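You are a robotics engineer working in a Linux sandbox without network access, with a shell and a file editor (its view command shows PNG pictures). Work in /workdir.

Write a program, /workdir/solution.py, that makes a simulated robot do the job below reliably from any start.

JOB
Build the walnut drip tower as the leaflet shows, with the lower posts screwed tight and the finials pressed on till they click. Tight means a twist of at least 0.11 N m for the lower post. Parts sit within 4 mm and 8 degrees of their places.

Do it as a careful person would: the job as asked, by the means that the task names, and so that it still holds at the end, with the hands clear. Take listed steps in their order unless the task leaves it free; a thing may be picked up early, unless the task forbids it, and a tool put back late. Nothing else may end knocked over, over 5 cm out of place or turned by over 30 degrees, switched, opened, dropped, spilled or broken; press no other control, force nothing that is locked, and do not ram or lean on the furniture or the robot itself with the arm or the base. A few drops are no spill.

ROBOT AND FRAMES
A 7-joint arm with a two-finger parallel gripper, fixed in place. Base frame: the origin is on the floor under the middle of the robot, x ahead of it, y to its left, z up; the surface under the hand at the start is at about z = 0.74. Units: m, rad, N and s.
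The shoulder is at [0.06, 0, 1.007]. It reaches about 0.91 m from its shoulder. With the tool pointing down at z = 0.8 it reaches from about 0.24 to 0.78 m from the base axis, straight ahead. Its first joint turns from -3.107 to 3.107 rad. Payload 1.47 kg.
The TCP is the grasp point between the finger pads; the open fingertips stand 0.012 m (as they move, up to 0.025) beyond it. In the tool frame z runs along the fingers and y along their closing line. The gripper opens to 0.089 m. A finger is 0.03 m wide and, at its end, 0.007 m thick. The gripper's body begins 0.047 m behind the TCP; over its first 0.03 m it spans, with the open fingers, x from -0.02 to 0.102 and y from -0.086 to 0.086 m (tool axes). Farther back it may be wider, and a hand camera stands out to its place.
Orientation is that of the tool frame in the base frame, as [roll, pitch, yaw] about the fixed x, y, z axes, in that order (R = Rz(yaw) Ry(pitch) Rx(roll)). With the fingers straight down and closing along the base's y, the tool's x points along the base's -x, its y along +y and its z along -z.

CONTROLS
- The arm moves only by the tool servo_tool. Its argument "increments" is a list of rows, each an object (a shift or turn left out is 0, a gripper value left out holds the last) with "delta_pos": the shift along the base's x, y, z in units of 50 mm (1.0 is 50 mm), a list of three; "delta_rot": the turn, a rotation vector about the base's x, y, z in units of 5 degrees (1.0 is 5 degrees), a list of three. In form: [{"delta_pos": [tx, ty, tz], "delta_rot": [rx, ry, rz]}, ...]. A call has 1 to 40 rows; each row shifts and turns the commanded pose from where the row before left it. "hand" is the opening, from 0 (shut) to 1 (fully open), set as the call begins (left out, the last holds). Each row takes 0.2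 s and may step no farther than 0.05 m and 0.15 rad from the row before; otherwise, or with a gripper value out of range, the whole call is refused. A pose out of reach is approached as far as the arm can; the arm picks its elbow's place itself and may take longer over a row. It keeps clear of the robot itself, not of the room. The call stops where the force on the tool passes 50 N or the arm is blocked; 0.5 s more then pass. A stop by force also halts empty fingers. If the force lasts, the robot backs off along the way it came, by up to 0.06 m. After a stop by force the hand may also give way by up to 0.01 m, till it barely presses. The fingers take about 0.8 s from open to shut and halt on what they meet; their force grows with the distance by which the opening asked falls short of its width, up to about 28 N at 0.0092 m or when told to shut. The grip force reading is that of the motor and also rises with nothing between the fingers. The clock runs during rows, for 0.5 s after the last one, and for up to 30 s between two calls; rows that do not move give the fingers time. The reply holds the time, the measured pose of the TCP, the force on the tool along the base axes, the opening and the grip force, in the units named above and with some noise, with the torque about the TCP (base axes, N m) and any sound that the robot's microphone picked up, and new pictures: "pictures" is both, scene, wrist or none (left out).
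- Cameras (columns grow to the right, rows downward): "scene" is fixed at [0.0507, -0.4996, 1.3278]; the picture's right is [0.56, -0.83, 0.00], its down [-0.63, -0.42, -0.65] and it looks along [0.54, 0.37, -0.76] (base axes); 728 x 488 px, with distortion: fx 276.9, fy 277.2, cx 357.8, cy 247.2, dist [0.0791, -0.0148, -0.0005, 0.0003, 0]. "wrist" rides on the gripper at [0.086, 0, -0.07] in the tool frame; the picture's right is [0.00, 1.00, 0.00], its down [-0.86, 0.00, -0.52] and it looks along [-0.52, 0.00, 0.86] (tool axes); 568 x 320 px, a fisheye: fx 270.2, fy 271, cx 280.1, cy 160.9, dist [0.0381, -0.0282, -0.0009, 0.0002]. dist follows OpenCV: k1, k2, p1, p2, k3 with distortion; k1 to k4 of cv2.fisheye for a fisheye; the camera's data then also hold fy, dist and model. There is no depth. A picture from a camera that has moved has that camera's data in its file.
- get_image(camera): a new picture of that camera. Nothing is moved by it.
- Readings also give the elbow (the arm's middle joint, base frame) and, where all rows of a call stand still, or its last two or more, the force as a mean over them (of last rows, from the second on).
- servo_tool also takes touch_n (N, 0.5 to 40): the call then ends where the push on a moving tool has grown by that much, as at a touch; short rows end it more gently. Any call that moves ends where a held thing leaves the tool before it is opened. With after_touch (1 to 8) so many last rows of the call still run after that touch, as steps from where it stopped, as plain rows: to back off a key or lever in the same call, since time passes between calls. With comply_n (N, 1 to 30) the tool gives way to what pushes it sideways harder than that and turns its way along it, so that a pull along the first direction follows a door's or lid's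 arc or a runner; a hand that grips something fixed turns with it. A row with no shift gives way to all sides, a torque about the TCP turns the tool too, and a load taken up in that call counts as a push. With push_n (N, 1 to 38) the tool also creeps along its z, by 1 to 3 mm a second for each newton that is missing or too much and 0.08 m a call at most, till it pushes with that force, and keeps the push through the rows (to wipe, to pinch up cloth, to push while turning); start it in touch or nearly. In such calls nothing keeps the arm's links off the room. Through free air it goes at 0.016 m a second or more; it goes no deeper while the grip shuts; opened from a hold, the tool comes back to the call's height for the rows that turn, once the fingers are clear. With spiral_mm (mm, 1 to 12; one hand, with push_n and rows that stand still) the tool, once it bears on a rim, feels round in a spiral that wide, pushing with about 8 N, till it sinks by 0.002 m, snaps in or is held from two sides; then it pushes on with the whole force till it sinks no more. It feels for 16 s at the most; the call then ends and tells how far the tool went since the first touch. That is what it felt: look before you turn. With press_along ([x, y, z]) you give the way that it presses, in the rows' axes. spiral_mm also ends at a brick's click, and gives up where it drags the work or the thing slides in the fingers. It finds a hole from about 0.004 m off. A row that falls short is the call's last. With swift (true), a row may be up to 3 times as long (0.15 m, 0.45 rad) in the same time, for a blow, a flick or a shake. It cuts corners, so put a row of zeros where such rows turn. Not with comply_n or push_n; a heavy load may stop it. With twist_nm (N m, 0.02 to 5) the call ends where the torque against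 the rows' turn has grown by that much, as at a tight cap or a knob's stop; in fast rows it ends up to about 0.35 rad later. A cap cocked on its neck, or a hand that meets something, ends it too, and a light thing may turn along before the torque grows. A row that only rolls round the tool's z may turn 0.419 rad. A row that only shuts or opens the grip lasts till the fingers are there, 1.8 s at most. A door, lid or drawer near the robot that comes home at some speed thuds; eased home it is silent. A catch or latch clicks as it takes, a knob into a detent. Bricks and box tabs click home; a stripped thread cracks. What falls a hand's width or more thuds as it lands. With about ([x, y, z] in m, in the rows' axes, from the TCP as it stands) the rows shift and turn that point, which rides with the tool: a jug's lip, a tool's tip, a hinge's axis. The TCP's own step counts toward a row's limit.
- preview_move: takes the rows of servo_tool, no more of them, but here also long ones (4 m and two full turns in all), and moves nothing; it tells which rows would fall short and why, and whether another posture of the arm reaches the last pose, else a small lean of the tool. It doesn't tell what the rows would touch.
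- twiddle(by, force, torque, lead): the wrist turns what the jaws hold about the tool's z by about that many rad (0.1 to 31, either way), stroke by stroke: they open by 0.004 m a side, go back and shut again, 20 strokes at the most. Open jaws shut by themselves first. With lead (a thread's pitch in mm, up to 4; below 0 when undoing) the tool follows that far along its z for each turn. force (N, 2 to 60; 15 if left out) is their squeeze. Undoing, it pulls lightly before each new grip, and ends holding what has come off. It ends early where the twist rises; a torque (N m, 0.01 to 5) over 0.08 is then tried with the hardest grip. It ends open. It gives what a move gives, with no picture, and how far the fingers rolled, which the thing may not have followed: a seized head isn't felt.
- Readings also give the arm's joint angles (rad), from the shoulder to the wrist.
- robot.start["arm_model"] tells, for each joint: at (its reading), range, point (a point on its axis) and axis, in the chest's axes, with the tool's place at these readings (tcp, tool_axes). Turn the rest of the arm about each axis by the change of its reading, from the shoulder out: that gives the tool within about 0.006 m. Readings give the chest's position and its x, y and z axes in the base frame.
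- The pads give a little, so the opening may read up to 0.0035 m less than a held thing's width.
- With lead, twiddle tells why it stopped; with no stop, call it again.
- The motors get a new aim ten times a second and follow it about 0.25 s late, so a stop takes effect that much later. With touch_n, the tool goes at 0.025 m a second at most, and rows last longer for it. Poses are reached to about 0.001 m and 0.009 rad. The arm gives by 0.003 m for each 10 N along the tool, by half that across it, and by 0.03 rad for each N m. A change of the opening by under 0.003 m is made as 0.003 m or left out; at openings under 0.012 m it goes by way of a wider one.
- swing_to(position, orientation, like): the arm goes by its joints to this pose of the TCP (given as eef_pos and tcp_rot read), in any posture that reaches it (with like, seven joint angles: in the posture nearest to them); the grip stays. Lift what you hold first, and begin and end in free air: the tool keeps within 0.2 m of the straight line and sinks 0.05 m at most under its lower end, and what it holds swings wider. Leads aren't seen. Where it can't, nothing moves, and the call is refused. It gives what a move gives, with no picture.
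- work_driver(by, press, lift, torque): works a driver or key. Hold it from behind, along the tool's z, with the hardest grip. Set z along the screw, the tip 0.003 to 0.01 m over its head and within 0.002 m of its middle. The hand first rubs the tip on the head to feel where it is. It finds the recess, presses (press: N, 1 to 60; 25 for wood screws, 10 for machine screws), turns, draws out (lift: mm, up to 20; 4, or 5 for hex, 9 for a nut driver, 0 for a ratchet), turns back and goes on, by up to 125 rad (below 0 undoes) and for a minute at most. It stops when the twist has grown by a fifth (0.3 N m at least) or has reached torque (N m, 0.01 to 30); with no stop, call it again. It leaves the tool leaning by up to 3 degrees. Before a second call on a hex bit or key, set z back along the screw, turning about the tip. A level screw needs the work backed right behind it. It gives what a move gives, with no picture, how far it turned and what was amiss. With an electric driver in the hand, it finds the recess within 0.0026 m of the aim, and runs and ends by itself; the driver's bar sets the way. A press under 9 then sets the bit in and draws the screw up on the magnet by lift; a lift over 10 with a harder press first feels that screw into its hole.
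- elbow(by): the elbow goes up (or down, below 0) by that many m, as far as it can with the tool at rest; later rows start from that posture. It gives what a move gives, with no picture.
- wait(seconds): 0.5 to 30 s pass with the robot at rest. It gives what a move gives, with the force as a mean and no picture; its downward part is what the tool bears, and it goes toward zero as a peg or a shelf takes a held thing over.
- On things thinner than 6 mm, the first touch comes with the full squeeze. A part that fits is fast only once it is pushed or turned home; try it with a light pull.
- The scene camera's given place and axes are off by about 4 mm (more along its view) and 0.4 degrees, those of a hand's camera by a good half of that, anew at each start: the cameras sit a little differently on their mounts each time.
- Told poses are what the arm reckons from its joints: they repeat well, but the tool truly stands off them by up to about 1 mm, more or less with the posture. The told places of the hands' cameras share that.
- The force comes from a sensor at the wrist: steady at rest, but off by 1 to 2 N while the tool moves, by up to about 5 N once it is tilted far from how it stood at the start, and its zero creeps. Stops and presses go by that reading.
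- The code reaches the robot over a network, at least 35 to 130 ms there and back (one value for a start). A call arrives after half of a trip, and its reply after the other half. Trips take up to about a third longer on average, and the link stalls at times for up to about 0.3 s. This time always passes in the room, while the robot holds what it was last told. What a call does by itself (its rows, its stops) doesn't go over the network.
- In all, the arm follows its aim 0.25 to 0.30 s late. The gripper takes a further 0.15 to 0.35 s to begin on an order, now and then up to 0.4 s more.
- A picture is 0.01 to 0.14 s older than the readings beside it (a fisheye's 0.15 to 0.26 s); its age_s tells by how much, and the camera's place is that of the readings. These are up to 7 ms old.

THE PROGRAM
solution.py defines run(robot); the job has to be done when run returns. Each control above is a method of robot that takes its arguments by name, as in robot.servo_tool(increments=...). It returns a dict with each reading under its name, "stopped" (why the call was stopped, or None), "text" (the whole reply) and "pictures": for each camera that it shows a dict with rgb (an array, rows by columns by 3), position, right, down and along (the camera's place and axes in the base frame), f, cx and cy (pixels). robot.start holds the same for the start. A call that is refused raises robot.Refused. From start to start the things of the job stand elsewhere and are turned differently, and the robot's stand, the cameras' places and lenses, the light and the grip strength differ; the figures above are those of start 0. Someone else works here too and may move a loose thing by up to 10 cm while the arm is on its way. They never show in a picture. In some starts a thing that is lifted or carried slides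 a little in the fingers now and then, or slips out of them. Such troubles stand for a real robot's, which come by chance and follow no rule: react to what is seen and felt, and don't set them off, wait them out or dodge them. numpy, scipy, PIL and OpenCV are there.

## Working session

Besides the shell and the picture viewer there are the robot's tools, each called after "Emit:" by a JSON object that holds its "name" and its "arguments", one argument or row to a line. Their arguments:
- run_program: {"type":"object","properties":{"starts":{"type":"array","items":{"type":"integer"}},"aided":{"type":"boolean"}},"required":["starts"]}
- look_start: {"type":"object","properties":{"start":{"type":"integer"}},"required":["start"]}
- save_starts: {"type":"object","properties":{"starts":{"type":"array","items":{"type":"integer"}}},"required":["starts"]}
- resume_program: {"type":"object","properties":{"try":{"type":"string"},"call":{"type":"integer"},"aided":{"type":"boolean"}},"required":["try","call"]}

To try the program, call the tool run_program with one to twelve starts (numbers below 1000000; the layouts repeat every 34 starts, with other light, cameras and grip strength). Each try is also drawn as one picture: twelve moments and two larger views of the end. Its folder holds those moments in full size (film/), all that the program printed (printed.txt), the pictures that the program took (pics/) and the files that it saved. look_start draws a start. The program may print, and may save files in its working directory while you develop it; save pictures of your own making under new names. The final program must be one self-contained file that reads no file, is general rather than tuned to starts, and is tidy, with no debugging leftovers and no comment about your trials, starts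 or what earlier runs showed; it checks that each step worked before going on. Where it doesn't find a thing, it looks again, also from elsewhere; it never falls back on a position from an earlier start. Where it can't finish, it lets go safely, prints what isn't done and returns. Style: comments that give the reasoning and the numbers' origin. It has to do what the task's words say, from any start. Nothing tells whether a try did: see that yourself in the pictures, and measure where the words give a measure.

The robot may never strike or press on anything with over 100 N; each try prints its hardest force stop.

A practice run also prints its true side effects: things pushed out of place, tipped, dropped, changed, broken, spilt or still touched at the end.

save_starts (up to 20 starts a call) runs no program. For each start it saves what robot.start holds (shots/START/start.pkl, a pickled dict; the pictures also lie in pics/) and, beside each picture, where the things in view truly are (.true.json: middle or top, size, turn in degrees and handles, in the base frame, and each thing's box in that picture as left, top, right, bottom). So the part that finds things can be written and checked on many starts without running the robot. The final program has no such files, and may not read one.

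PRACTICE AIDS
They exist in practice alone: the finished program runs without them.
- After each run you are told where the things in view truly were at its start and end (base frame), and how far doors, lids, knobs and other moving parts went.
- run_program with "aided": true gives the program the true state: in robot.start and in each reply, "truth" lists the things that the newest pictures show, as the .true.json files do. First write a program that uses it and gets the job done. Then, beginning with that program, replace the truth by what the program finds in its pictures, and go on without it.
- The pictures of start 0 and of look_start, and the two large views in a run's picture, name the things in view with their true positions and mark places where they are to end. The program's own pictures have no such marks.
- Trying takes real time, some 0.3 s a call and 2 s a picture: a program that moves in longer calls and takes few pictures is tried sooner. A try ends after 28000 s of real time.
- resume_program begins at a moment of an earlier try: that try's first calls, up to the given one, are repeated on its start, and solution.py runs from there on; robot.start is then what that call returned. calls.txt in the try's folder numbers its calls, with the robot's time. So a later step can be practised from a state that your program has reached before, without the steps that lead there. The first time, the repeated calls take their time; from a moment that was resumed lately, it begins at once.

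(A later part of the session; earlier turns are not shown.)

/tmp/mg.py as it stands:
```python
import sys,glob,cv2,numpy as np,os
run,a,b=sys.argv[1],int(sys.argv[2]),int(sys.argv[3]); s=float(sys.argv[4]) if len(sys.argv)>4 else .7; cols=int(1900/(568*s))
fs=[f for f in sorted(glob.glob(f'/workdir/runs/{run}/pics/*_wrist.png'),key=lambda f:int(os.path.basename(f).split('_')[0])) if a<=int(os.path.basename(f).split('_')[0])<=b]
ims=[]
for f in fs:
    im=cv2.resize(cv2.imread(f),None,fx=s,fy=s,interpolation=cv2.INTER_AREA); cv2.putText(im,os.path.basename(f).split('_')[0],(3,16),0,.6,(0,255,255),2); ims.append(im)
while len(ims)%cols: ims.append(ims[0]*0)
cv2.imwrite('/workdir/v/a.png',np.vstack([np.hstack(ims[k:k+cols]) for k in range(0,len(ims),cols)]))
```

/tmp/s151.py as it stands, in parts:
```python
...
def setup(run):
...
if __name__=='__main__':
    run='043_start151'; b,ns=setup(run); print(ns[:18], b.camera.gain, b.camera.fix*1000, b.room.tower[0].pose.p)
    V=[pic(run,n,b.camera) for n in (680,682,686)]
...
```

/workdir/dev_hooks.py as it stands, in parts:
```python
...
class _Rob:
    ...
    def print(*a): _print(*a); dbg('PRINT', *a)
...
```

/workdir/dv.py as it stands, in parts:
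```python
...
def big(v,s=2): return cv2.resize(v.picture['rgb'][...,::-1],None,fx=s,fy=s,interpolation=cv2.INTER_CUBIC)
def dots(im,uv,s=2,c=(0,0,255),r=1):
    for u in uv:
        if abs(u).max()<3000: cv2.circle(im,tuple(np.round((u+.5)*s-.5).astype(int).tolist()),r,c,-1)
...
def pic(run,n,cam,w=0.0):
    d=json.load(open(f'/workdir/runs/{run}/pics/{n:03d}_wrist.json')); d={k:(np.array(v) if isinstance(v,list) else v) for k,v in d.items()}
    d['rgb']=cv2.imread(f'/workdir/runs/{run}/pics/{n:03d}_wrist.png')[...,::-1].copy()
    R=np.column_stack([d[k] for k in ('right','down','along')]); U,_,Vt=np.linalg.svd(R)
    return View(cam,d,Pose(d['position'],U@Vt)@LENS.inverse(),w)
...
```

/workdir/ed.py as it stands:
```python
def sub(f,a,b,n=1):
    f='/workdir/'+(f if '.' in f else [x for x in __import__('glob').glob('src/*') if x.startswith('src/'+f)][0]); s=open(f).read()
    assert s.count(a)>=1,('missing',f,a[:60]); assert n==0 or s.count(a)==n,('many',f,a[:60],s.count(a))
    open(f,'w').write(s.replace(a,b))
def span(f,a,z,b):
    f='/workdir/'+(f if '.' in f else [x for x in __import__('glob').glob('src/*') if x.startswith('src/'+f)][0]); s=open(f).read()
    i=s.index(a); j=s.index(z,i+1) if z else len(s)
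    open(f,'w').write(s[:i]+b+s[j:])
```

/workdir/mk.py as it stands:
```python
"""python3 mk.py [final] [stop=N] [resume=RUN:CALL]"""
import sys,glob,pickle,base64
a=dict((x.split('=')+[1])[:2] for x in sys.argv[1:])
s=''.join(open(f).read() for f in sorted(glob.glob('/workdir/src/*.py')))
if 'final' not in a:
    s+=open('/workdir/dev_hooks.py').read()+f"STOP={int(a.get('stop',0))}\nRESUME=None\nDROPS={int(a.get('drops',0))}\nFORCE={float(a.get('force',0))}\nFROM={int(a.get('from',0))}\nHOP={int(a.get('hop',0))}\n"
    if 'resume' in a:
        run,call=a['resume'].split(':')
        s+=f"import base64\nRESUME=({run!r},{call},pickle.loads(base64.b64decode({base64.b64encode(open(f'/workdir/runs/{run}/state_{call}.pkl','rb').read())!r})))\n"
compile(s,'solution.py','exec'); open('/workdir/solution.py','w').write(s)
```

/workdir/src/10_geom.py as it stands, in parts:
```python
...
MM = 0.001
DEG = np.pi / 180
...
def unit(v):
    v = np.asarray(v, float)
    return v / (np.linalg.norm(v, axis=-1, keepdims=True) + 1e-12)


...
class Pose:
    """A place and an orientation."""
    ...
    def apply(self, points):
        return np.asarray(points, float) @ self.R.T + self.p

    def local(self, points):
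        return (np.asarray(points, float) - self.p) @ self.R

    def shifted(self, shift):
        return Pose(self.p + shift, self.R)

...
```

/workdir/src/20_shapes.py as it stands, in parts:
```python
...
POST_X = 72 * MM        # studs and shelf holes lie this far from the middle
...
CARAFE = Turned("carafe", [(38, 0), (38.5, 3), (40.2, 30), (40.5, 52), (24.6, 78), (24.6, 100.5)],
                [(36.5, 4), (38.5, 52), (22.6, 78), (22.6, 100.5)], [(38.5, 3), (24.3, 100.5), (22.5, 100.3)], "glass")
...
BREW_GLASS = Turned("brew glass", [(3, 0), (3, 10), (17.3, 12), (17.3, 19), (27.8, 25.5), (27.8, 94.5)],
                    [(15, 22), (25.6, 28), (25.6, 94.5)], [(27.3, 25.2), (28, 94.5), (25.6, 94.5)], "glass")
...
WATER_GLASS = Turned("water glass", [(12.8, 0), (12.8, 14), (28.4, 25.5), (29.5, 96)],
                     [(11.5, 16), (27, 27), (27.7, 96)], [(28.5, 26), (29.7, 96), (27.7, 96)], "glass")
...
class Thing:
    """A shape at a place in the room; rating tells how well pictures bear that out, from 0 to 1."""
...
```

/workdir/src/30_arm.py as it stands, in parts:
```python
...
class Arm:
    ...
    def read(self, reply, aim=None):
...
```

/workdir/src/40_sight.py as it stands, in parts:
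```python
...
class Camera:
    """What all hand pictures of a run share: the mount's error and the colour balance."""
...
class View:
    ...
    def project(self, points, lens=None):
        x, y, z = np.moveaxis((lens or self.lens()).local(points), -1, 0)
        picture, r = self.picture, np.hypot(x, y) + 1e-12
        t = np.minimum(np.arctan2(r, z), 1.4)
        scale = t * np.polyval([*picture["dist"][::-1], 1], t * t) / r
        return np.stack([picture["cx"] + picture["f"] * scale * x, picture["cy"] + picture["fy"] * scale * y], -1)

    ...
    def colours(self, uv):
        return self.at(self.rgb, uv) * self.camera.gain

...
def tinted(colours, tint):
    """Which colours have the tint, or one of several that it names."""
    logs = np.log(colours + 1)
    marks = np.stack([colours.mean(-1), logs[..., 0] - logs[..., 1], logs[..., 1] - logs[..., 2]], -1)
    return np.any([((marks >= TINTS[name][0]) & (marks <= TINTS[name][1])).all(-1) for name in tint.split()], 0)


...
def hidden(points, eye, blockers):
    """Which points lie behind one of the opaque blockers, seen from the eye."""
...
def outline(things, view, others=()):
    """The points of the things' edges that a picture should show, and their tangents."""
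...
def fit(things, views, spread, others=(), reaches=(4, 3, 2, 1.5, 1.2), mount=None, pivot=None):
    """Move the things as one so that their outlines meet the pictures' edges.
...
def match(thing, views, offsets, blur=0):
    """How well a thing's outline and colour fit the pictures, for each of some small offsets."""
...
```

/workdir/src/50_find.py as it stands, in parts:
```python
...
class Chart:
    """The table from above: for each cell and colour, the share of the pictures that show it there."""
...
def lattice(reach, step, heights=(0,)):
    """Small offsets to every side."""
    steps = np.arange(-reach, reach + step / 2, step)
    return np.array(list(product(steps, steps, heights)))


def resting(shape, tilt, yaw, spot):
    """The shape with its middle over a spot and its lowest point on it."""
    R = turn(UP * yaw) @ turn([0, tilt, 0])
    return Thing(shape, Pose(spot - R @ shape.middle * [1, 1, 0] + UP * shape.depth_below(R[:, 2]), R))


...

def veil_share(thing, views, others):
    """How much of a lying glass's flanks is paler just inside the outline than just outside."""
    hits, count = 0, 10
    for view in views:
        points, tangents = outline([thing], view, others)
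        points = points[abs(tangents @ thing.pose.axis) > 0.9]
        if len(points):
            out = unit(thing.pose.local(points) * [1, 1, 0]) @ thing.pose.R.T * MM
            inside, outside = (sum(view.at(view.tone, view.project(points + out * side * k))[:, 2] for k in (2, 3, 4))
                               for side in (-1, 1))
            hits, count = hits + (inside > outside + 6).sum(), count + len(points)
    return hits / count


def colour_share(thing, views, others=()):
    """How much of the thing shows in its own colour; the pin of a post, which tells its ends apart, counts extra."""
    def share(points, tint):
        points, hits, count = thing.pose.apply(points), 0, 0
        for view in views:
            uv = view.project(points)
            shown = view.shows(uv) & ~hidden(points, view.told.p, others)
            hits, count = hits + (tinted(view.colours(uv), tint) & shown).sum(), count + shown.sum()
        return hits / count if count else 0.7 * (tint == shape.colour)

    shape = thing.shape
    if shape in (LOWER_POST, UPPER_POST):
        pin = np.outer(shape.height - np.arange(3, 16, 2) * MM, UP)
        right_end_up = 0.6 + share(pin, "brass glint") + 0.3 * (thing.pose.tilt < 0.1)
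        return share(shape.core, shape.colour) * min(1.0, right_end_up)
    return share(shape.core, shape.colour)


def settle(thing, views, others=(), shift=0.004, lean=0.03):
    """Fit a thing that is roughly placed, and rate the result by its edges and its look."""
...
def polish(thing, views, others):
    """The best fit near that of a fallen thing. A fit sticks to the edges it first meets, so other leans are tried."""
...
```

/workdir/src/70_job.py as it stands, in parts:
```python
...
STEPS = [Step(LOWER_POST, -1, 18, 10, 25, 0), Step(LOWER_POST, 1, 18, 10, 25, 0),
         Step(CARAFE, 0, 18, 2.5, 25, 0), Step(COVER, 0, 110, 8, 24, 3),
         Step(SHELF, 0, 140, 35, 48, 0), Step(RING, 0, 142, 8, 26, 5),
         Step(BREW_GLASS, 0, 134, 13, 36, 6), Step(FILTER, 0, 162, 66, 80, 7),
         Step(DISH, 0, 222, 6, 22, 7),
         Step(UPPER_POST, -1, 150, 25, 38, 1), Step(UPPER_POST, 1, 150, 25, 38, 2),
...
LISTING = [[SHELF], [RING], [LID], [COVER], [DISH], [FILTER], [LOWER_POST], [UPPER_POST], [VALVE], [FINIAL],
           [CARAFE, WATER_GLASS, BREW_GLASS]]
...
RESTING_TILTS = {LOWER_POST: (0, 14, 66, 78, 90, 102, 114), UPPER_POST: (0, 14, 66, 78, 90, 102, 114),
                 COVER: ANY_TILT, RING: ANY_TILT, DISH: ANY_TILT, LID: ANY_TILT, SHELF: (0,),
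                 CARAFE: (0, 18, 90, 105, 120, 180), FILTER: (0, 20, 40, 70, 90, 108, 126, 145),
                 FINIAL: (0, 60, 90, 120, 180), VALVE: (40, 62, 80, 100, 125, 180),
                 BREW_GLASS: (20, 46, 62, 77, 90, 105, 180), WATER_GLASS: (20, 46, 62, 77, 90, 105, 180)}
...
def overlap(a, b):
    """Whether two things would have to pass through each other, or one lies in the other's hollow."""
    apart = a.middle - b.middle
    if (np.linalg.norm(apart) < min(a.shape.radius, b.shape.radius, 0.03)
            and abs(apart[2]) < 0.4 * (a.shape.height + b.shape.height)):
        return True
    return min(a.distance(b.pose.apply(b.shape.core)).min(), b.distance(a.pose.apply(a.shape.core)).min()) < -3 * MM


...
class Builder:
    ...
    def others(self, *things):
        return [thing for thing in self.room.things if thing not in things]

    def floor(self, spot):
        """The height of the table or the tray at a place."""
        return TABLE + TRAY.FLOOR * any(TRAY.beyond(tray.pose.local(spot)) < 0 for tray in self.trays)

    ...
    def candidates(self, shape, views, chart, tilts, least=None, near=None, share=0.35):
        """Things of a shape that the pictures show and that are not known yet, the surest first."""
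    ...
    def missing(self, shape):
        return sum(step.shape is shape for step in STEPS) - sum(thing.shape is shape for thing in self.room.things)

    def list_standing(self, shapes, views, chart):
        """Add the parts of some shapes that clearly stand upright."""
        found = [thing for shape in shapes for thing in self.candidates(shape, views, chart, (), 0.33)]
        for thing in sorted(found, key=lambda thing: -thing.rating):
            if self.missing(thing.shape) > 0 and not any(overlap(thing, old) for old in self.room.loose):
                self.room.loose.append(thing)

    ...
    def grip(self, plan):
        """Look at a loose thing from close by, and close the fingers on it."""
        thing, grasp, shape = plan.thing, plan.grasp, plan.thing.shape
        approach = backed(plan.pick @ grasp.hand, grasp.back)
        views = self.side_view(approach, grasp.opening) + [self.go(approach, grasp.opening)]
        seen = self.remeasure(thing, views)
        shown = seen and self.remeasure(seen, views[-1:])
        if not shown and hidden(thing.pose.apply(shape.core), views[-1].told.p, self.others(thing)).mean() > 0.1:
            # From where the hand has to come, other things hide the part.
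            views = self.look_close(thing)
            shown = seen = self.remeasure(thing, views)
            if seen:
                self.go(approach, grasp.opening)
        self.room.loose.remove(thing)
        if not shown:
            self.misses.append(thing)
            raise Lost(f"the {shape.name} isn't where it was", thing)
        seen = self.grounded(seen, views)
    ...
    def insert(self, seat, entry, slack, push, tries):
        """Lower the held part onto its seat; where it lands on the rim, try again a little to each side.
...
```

View /workdir/v/a.png

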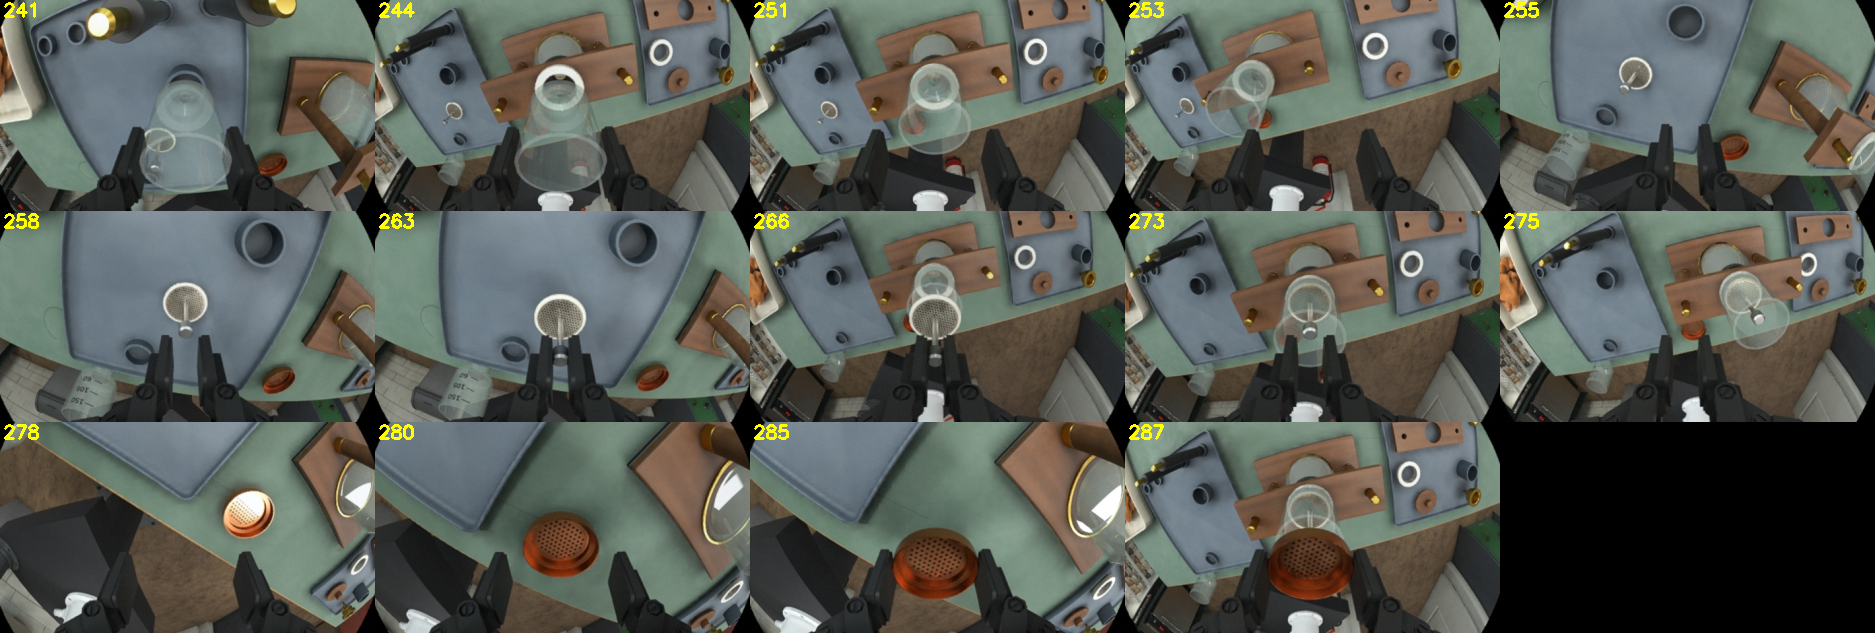

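```bash
cd /workdir; grep -n "WATER_GLASS\b" src/20_shapes.py | head; cat > /tmp/t151.py <<'EOF'
import sys; sys.path.insert(0,'/tmp')
from s151 import *
run='043_start151'; b,ns=setup(run)
V=[pic(run,n,b.camera) for n in (680,682,686)]
P=np.array([0.235,0.457,0.776]); res=[]
for tilt in (77,90,105):
  for yaw in np.arange(0,360,6):
    t=resting(WATER_GLASS,tilt*DEG,yaw*DEG,np.r_[P[:2],b.floor(P)])
    off=lattice(0.008,0.002); s=match(t,V,off,2)
    res.append((s.max(),tilt,yaw,Thing(WATER_GLASS,t.pose.shifted(off[s.argmax()]))))
res.sort(key=lambda r:-r[0])
ims=[]
for s,tilt,yaw,t in res[:6]:
    (f,),sup=fit([t],V,[.004]*3+[.15]*3); g=settle(t,V,(),lean=.15)
    print(round(s,3),tilt,yaw,t.middle*1000,'->',f.middle*1000,round(f.pose.tilt/DEG),'sup',round(sup,2),'veil',round(veil_share(f,V,()),2),'col',round(colour_share(f,V),2),'r',round(g.rating,2),'pol',round(polish(g,V,[]).rating,2))
for s,tilt,yaw,t in res[:2]:
  for v in V:
    im=big(v,4); c=(v.project(P[None])[0]*4).astype(int); raw=im.copy(); dots(im,v.project(outline([t],v)[0]),4)
    cut=lambda i:cv2.getRectSubPix(i,(300,420),tuple(map(float,c)))
    ims+= [cut(raw),cut(im)]
cv2.imwrite('/workdir/v/a.png',np.vstack([np.hstack(ims[:6]),np.hstack(ims[6:])]))
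print([v.grain for v in V])
EOF
python3 /tmp/t151.py; python3 /tmp/mg.py 043_start154 185 222 0.66; cp v/a.png v/b.png; python3 /tmp/t151.py >/dev/null
```

```text
180:WATER_GLASS = Turned("water glass", [(12.8, 0), (12.8, 14), (28.4, 25.5), (29.5, 96)],
187:           for part, radius, height in ((VALVE, 23, 39), (BREW_GLASS, 22.5, 22), (WATER_GLASS, 18, 10))}
0.132 90 66 [237.  459.  775.5] -> [236.42 458.1  775.38] 92 sup 0.26 veil 0.47 col 0.96 r 0.1 pol 0.1
0.122 90 72 [235.  461.  775.5] -> [233.66 458.91 776.42] 91 sup 0.26 veil 0.3 col 0.95 r 0.04 pol 0.09
0.119 77 72 [237.   461.   778.73] -> [238.06 460.36 774.37] 81 sup 0.21 veil 0.32 col 0.93 r 0.04 pol 0.08
0.112 77 66 [237.   461.   778.73] -> [237.21 459.64 774.34] 83 sup 0.21 veil 0.53 col 0.97 r 0.1 pol 0.1
0.097 105 66 [237.   461.   786.92] -> [236.11 461.08 785.28] 108 sup 0.19 veil 0.3 col 0.95 r 0.03 pol 0.07
0.097 105 72 [237.   461.   786.92] -> [236.12 461.15 787.14] 106 sup 0.22 veil 0.27 col 0.92 r 0.03 pol 0.12
[np.float32(1.4598706), np.float32(1.536167), np.float32(1.4596322)]
```

View /workdir/v/a.png

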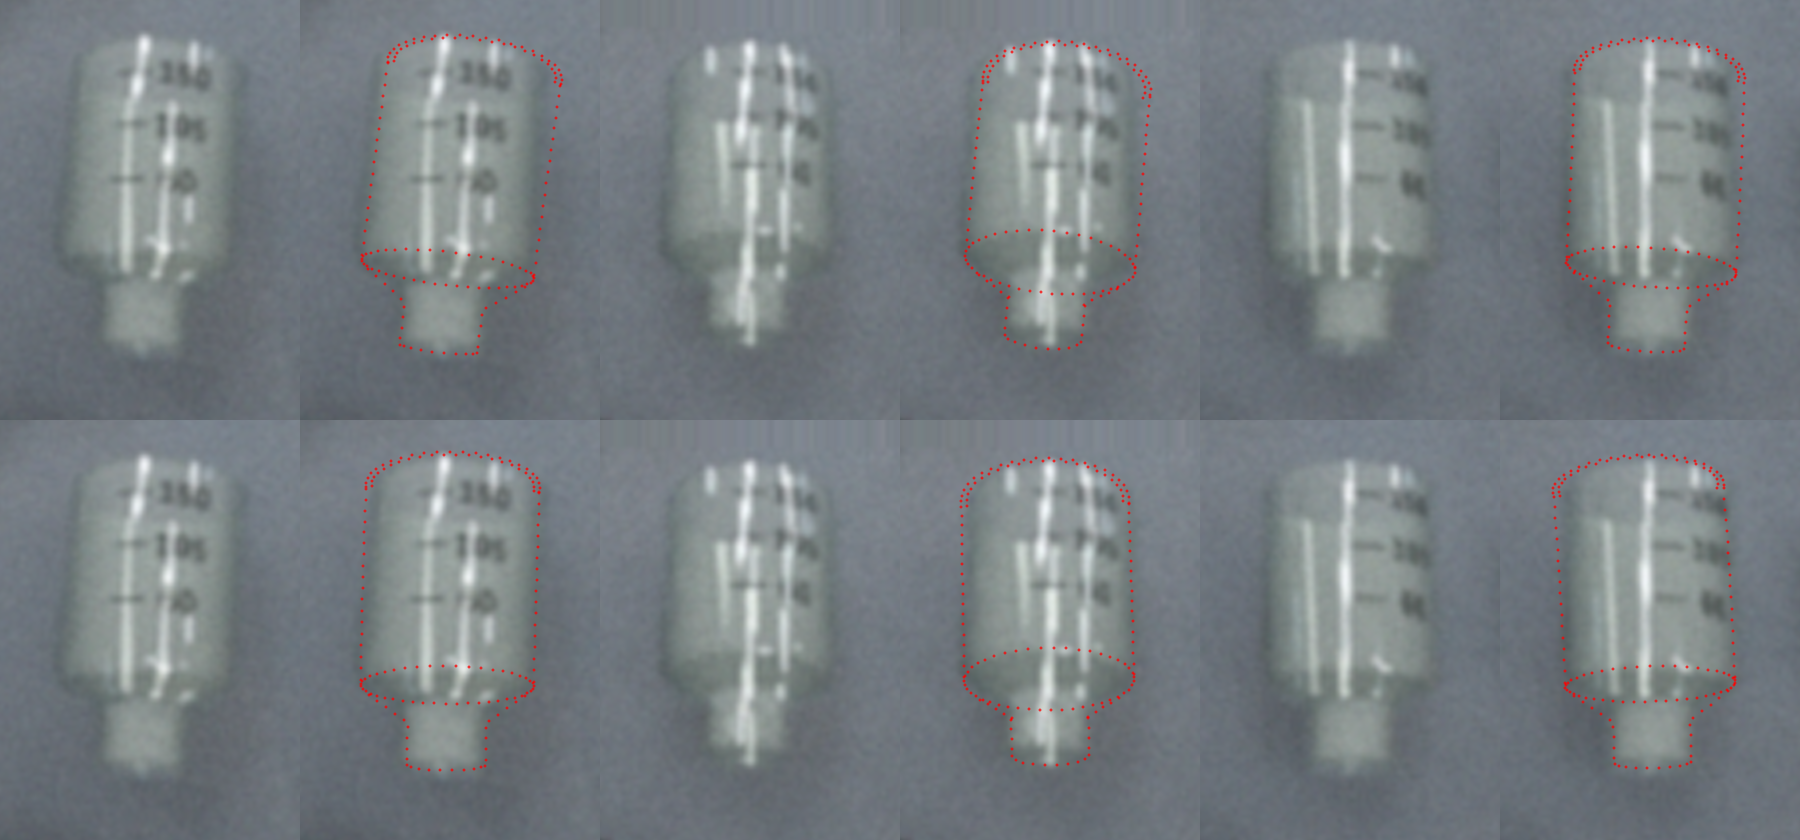

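View /workdir/v/b.png

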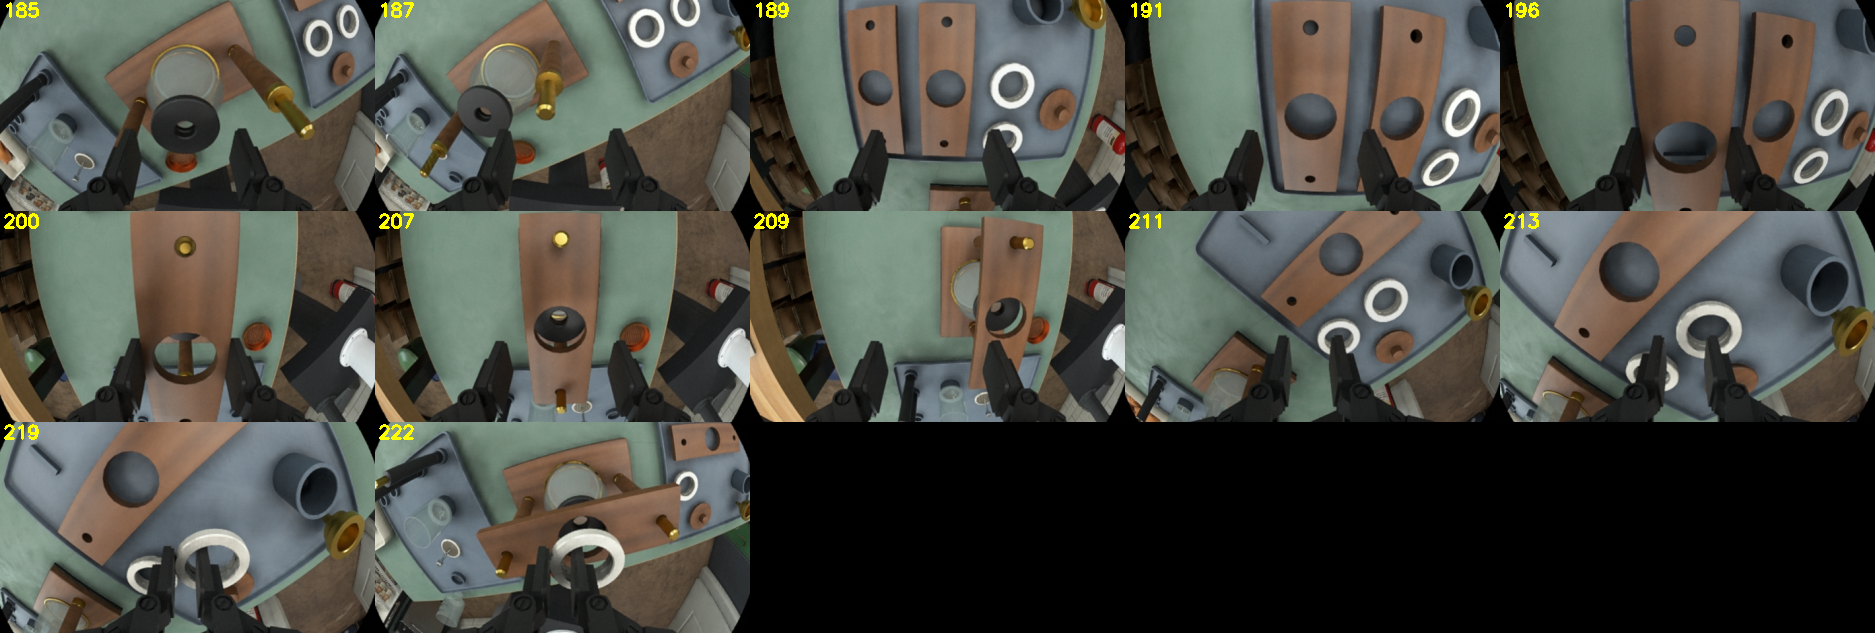

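```bash
cd /workdir; cat > /tmp/e.py <<'EOF'
from ed import *
span('50', 'def veil_share(', 'def colour_share(', '''def veil_share(thing, views, others):
    """How much of a lying glass's flanks is paler just inside the outline than just outside.

    On a brightly lit tray it is no paler, but greener: by 0.09 in log(green / blue), where it is seen squarely.
    """
    hits, count = 0, 10
    for view in views:
        points, tangents = outline([thing], view, others)
        points = points[abs(tangents @ thing.pose.axis) > 0.9]
        if len(points):
            out = unit(thing.pose.local(points) * [1, 1, 0]) @ thing.pose.R.T * MM
            inside, outside = (sum(view.colours(view.project(points + out * side * k)) for k in (2, 3, 4)) / 3
                               for side in (-1, 1))
            change = np.log((inside + 8) / (outside + 8))
            veiled = (change[:, 2] > 0.024) | tinted(outside, "tray") & (change[:, 1] - change[:, 2] > 0.035)
            hits, count = hits + veiled.sum(), count + len(points)
    return hits / count


''')
EOF
python3 /tmp/e.py
cat > /tmp/u151.py <<'EOF'
import sys; sys.path.insert(0,'/tmp')
import s151, dv
from s151 import *
new=dv.veil_share
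src=open('/tmp/src_bak9/50_find.py').read(); g=dict(dv.__dict__); exec(src[src.index('def veil_share'):src.index('def colour_share')],g); old=g['veil_share']
def show(f): return [((t.middle*1000).round().astype(int).tolist(),round(t.pose.tilt/DEG),round(float(t.rating),2)) for t in f[:3]]
run='043_start151'; b,ns=setup(run); P=np.array([0.235,0.457,0.776])
base=b.room.tower[0]
for st_ in STEPS[:16]: b.room.tower.append(Thing(st_.shape, base.pose @ Pose([st_.side * POST_X, 0, st_.seat * MM])))
for name,nn,near in (('round',(680,682,686),P),('survey',(688,690,692,695,697,700,702,705,707,710,712),None),('survey2',[n for n in ns if 722<=n<=746],None)):
    V=[pic(run,n,b.camera) for n in nn]; ch=Chart(V)
    for lab,f in (('old',old),('new',new)):
        dv.veil_share=f; t=time.time()
        print(name,lab,show(b.candidates(WATER_GLASS,V,ch,RESTING_TILTS[WATER_GLASS],least=.001,near=near)),round(time.time()-t),flush=True)
EOF
python3 /tmp/u151.py
```

```text
round old [([240, 464, 794], 22, 0.11)] 14
round new [([235, 459, 774], 91, 0.25)] 15
survey old [([483, 268, 822], 52, 0.1), ([242, 471, 789], 47, 0.09)] 34
survey new [([236, 459, 776], 91, 0.25)] 34
survey2 old [([485, 265, 822], 52, 0.1), ([242, 460, 786], 103, 0.1)] 34
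survey2 new [([235, 459, 777], 90, 0.25)] 37
```

```bash
cd /workdir; cat > /tmp/v151.py <<'EOF'
import sys; sys.path.insert(0,'/tmp')
import s151, dv
from s151 import *
new=dv.veil_share
src=open('/tmp/src_bak9/50_find.py').read(); g=dict(dv.__dict__); exec(src[src.index('def veil_share'):src.index('def colour_share')],g); old=g['veil_share']
def show(f): return [((t.middle*1000).round().astype(int).tolist(),round(t.pose.tilt/DEG),round(float(t.rating),2)) for t in f[:3]]
T={154:(404,274,776),155:(452,-195,768),156:(563,-91,775),157:(398,384,774),147:None,152:None}
for s in map(int,sys.argv[1:]):
    run=f'043_start{s}'; b,ns=setup(run)
    V=[pic(run,n,b.camera) for n in ns[1:12]]; ch=Chart(V)
    for shapes in LISTING: b.list_standing(shapes,V,ch)
    print(s,'true',T[s],'missing',[sh.name for sh in sum(LISTING,[]) if b.missing(sh)])
    for lab,f in (('old',old),('new',new)):
        dv.veil_share=f; t=time.time()
        print(' ',s,lab,show(b.candidates(BREW_GLASS,V,ch,RESTING_TILTS[BREW_GLASS],least=.001)),round(time.time()-t),flush=True)
EOF
(python3 /tmp/v151.py 154 155 147 > /tmp/o1 2>&1 &  python3 /tmp/v151.py 156 157 152 > /tmp/o2 2>&1; wait); cat /tmp/o1 /tmp/o2; python3 /tmp/mg.py 043_start156 60 190 0.55
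```

```text
154 true (404, 274, 776) missing ['brew glass']
  154 old [([403, 273, 777], 46, 0.34)] 61
  154 new [([403, 273, 777], 46, 0.34)] 63
155 true (452, -195, 768) missing ['brew glass']
  155 old [([454, -196, 767], 90, 0.26), ([443, -215, 784], 22, 0.16)] 63
  155 new [([454, -196, 767], 90, 0.26), ([443, -215, 784], 22, 0.16)] 63
147 true None missing ['drip valve']
  147 old [([145, 398, 793], 35, 0.1), ([315, 828, 781], 81, 0.08)] 61
  147 new [([148, 397, 801], 39, 0.22)] 62
156 true (563, -91, 775) missing ['drip valve', 'brew glass']
  156 old [([563, -90, 776], 50, 0.33)] 61
  156 new [([563, -90, 776], 50, 0.33)] 60
157 true (398, 384, 774) missing ['water glass', 'brew glass']
  157 old [([396, 383, 774], 63, 0.26), ([128, 436, 791], 51, 0.08)] 66
  157 new [([396, 383, 774], 63, 0.26), ([132, 434, 783], 50, 0.15)] 63
152 true None missing []
  152 old [([540, 122, 776], 78, 0.08)] 63
  152 new [([540, 122, 776], 78, 0.08), ([524, 93, 770], 93, 0.03)] 59
```

View /workdir/v/a.png

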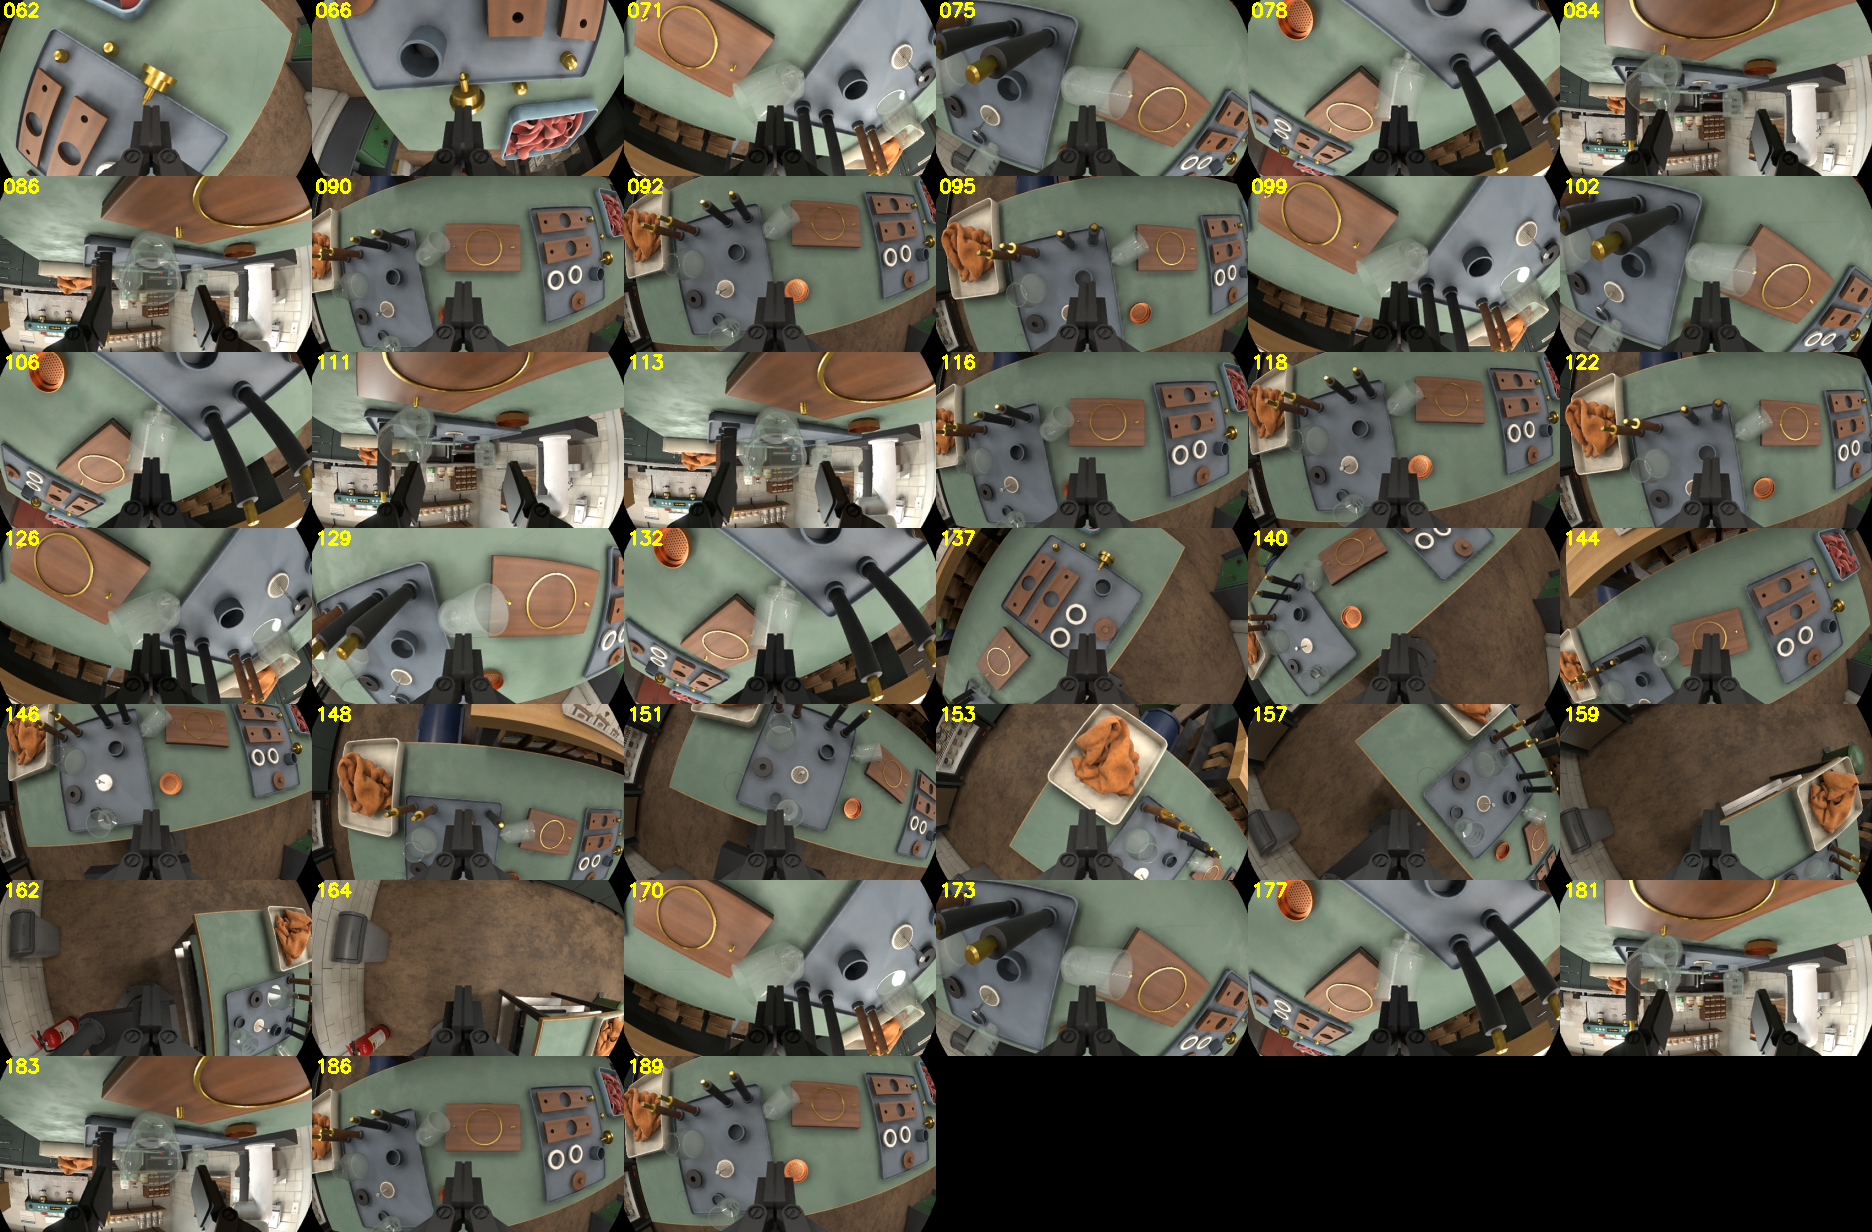

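```bash
cd /workdir; grep -n "def veil_share" -A4 src/50_find.py | head -6; cat > /tmp/e.py <<'EOF'
from ed import *
sub('70', '''    apart = a.middle - b.middle
    if (np.linalg.norm(apart) < min(a.shape.radius, b.shape.radius, 0.03)
            and abs(apart[2]) < 0.4 * (a.shape.height + b.shape.height)):
        return True
''', '''    apart = a.middle - b.middle
    # The walls of glasses are too thin to be found inside one another; side by side, their middles are 55 mm apart.
    least = 0.045 if a.shape.colour == b.shape.colour == "glass" else min(a.shape.radius, b.shape.radius, 0.03)
    if np.linalg.norm(apart) < least and abs(apart[2]) < 0.4 * (a.shape.height + b.shape.height):
        return True
''')
sub('70', '''        if not shown and hidden(thing.pose.apply(shape.core), views[-1].told.p, self.others(thing)).mean() > 0.1:
            # From where the hand has to come, other things hide the part.
''', '''        eye = views[-1].told.p
        if not shown and (unit(eye - thing.middle)[2] < np.sin(25 * DEG)
                          or hidden(thing.pose.apply(shape.core), eye, self.others(thing)).mean() > 0.1):
            # From where the hand has to come, the part is hidden, or has the busy room behind it and not the table.
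''')
EOF
python3 /tmp/e.py; python3 - <<'EOF'
import sys; sys.path.insert(0,'/workdir')
from dv import *
print({s.name:round(s.radius*1000,1) for s in (CARAFE,BREW_GLASS,WATER_GLASS)})
cam=Camera()
for n in (84,86,111,113,181,183):
    v=pic('043_start156',n,cam); print(n, round(np.degrees(np.arcsin(unit(v.told.p-[.563,-.091,.775])[2]))))
EOF
(python3 /tmp/v151.py 147 > /tmp/o1 2>&1 &  python3 /tmp/u151.py > /tmp/o2 2>&1; wait); cat /tmp/o1 /tmp/o2; grep -n "overlap(" src/*
```

```text
112:def veil_share(thing, views, others):
113-    """How much of a lying glass's flanks is paler just inside the outline than just outside.
114-
115-    On a brightly lit tray it is no paler, but greener: by 0.09 in log(green / blue), where it is seen squarely.
116-    """
{'carafe': np.float64(40.5), 'brew glass': np.float64(27.8), 'water glass': np.float64(29.5)}
84 13
86 10
111 12
113 10
181 12
183 10
147 true None missing ['drip valve']
  147 old [] 54
  147 new [] 55
round old [([240, 464, 794], 22, 0.11)] 12
round new [([235, 459, 774], 91, 0.25)] 13
survey old [([242, 471, 789], 47, 0.09)] 31
survey new [([236, 459, 776], 91, 0.25)] 29
survey2 old [([242, 460, 786], 103, 0.1)] 32
survey2 new [([235, 459, 777], 90, 0.25)] 34
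src/70_job.py:58:def overlap(a, b):
src/70_job.py:279:            return (self.room.table.distance(thing.middle) < -5 * MM and not any(overlap(thing, old) for old in known)
src/70_job.py:291:            if thing.rating > (least or least_rating(shape)) and not any(overlap(thing, old) for old in found):
src/70_job.py:302:            if self.missing(thing.shape) > 0 and not any(overlap(thing, old) for old in self.room.loose):
src/70_job.py:353:            alike = [thing for thing in found if overlap(thing, found[0])]
```

```bash
cd /workdir; sed -i 's/side by side, their middles are 55 mm apart\./side by side, their middles are 57 mm apart./' src/70_job.py; python3 mk.py final; python3 -c "import ast;ast.parse(open('solution.py').read());print('parses')"; awk 'length>120' solution.py | wc -l; diff /tmp/solution_v9.py solution.py; cp solution.py /tmp/solution_v10.py; rm -rf /tmp/src_bak10; cp -r src /tmp/src_bak10; grep -n -i -E "open\(|pickle|truth|dbg|TODO" solution.py
```

```text
parses
0
1007c1007,1010
<     """How much of a lying glass's flanks is paler just inside the outline than just outside."""
---
>     """How much of a lying glass's flanks is paler just inside the outline than just outside.
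> 
>     On a brightly lit tray it is no paler, but greener: by 0.09 in log(green / blue), where it is seen squarely.
>     """
1014c1017
<             inside, outside = (sum(view.at(view.tone, view.project(points + out * side * k))[:, 2] for k in (2, 3, 4))
---
>             inside, outside = (sum(view.colours(view.project(points + out * side * k)) for k in (2, 3, 4)) / 3
1016c1019,1021
<             hits, count = hits + (inside > outside + 6).sum(), count + len(points)
---
>             change = np.log((inside + 8) / (outside + 8))
>             veiled = (change[:, 2] > 0.024) | tinted(outside, "tray") & (change[:, 1] - change[:, 2] > 0.035)
>             hits, count = hits + veiled.sum(), count + len(points)
1375,1376c1380,1382
<     if (np.linalg.norm(apart) < min(a.shape.radius, b.shape.radius, 0.03)
<             and abs(apart[2]) < 0.4 * (a.shape.height + b.shape.height)):
---
>     # The walls of glasses are too thin to be found inside one another; side by side, their middles are 57 mm apart.
>     least = 0.045 if a.shape.colour == b.shape.colour == "glass" else min(a.shape.radius, b.shape.radius, 0.03)
>     if np.linalg.norm(apart) < least and abs(apart[2]) < 0.4 * (a.shape.height + b.shape.height):
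1751,1752c1757,1760
<         if not shown and hidden(thing.pose.apply(shape.core), views[-1].told.p, self.others(thing)).mean() > 0.1:
<             # From where the hand has to come, other things hide the part.
---
>         eye = views[-1].told.p
>         if not shown and (unit(eye - thing.middle)[2] < np.sin(25 * DEG)
>                           or hidden(thing.pose.apply(shape.core), eye, self.others(thing)).mean() > 0.1):
>             # From where the hand has to come, the part is hidden, or has the busy room behind it and not the table.
```

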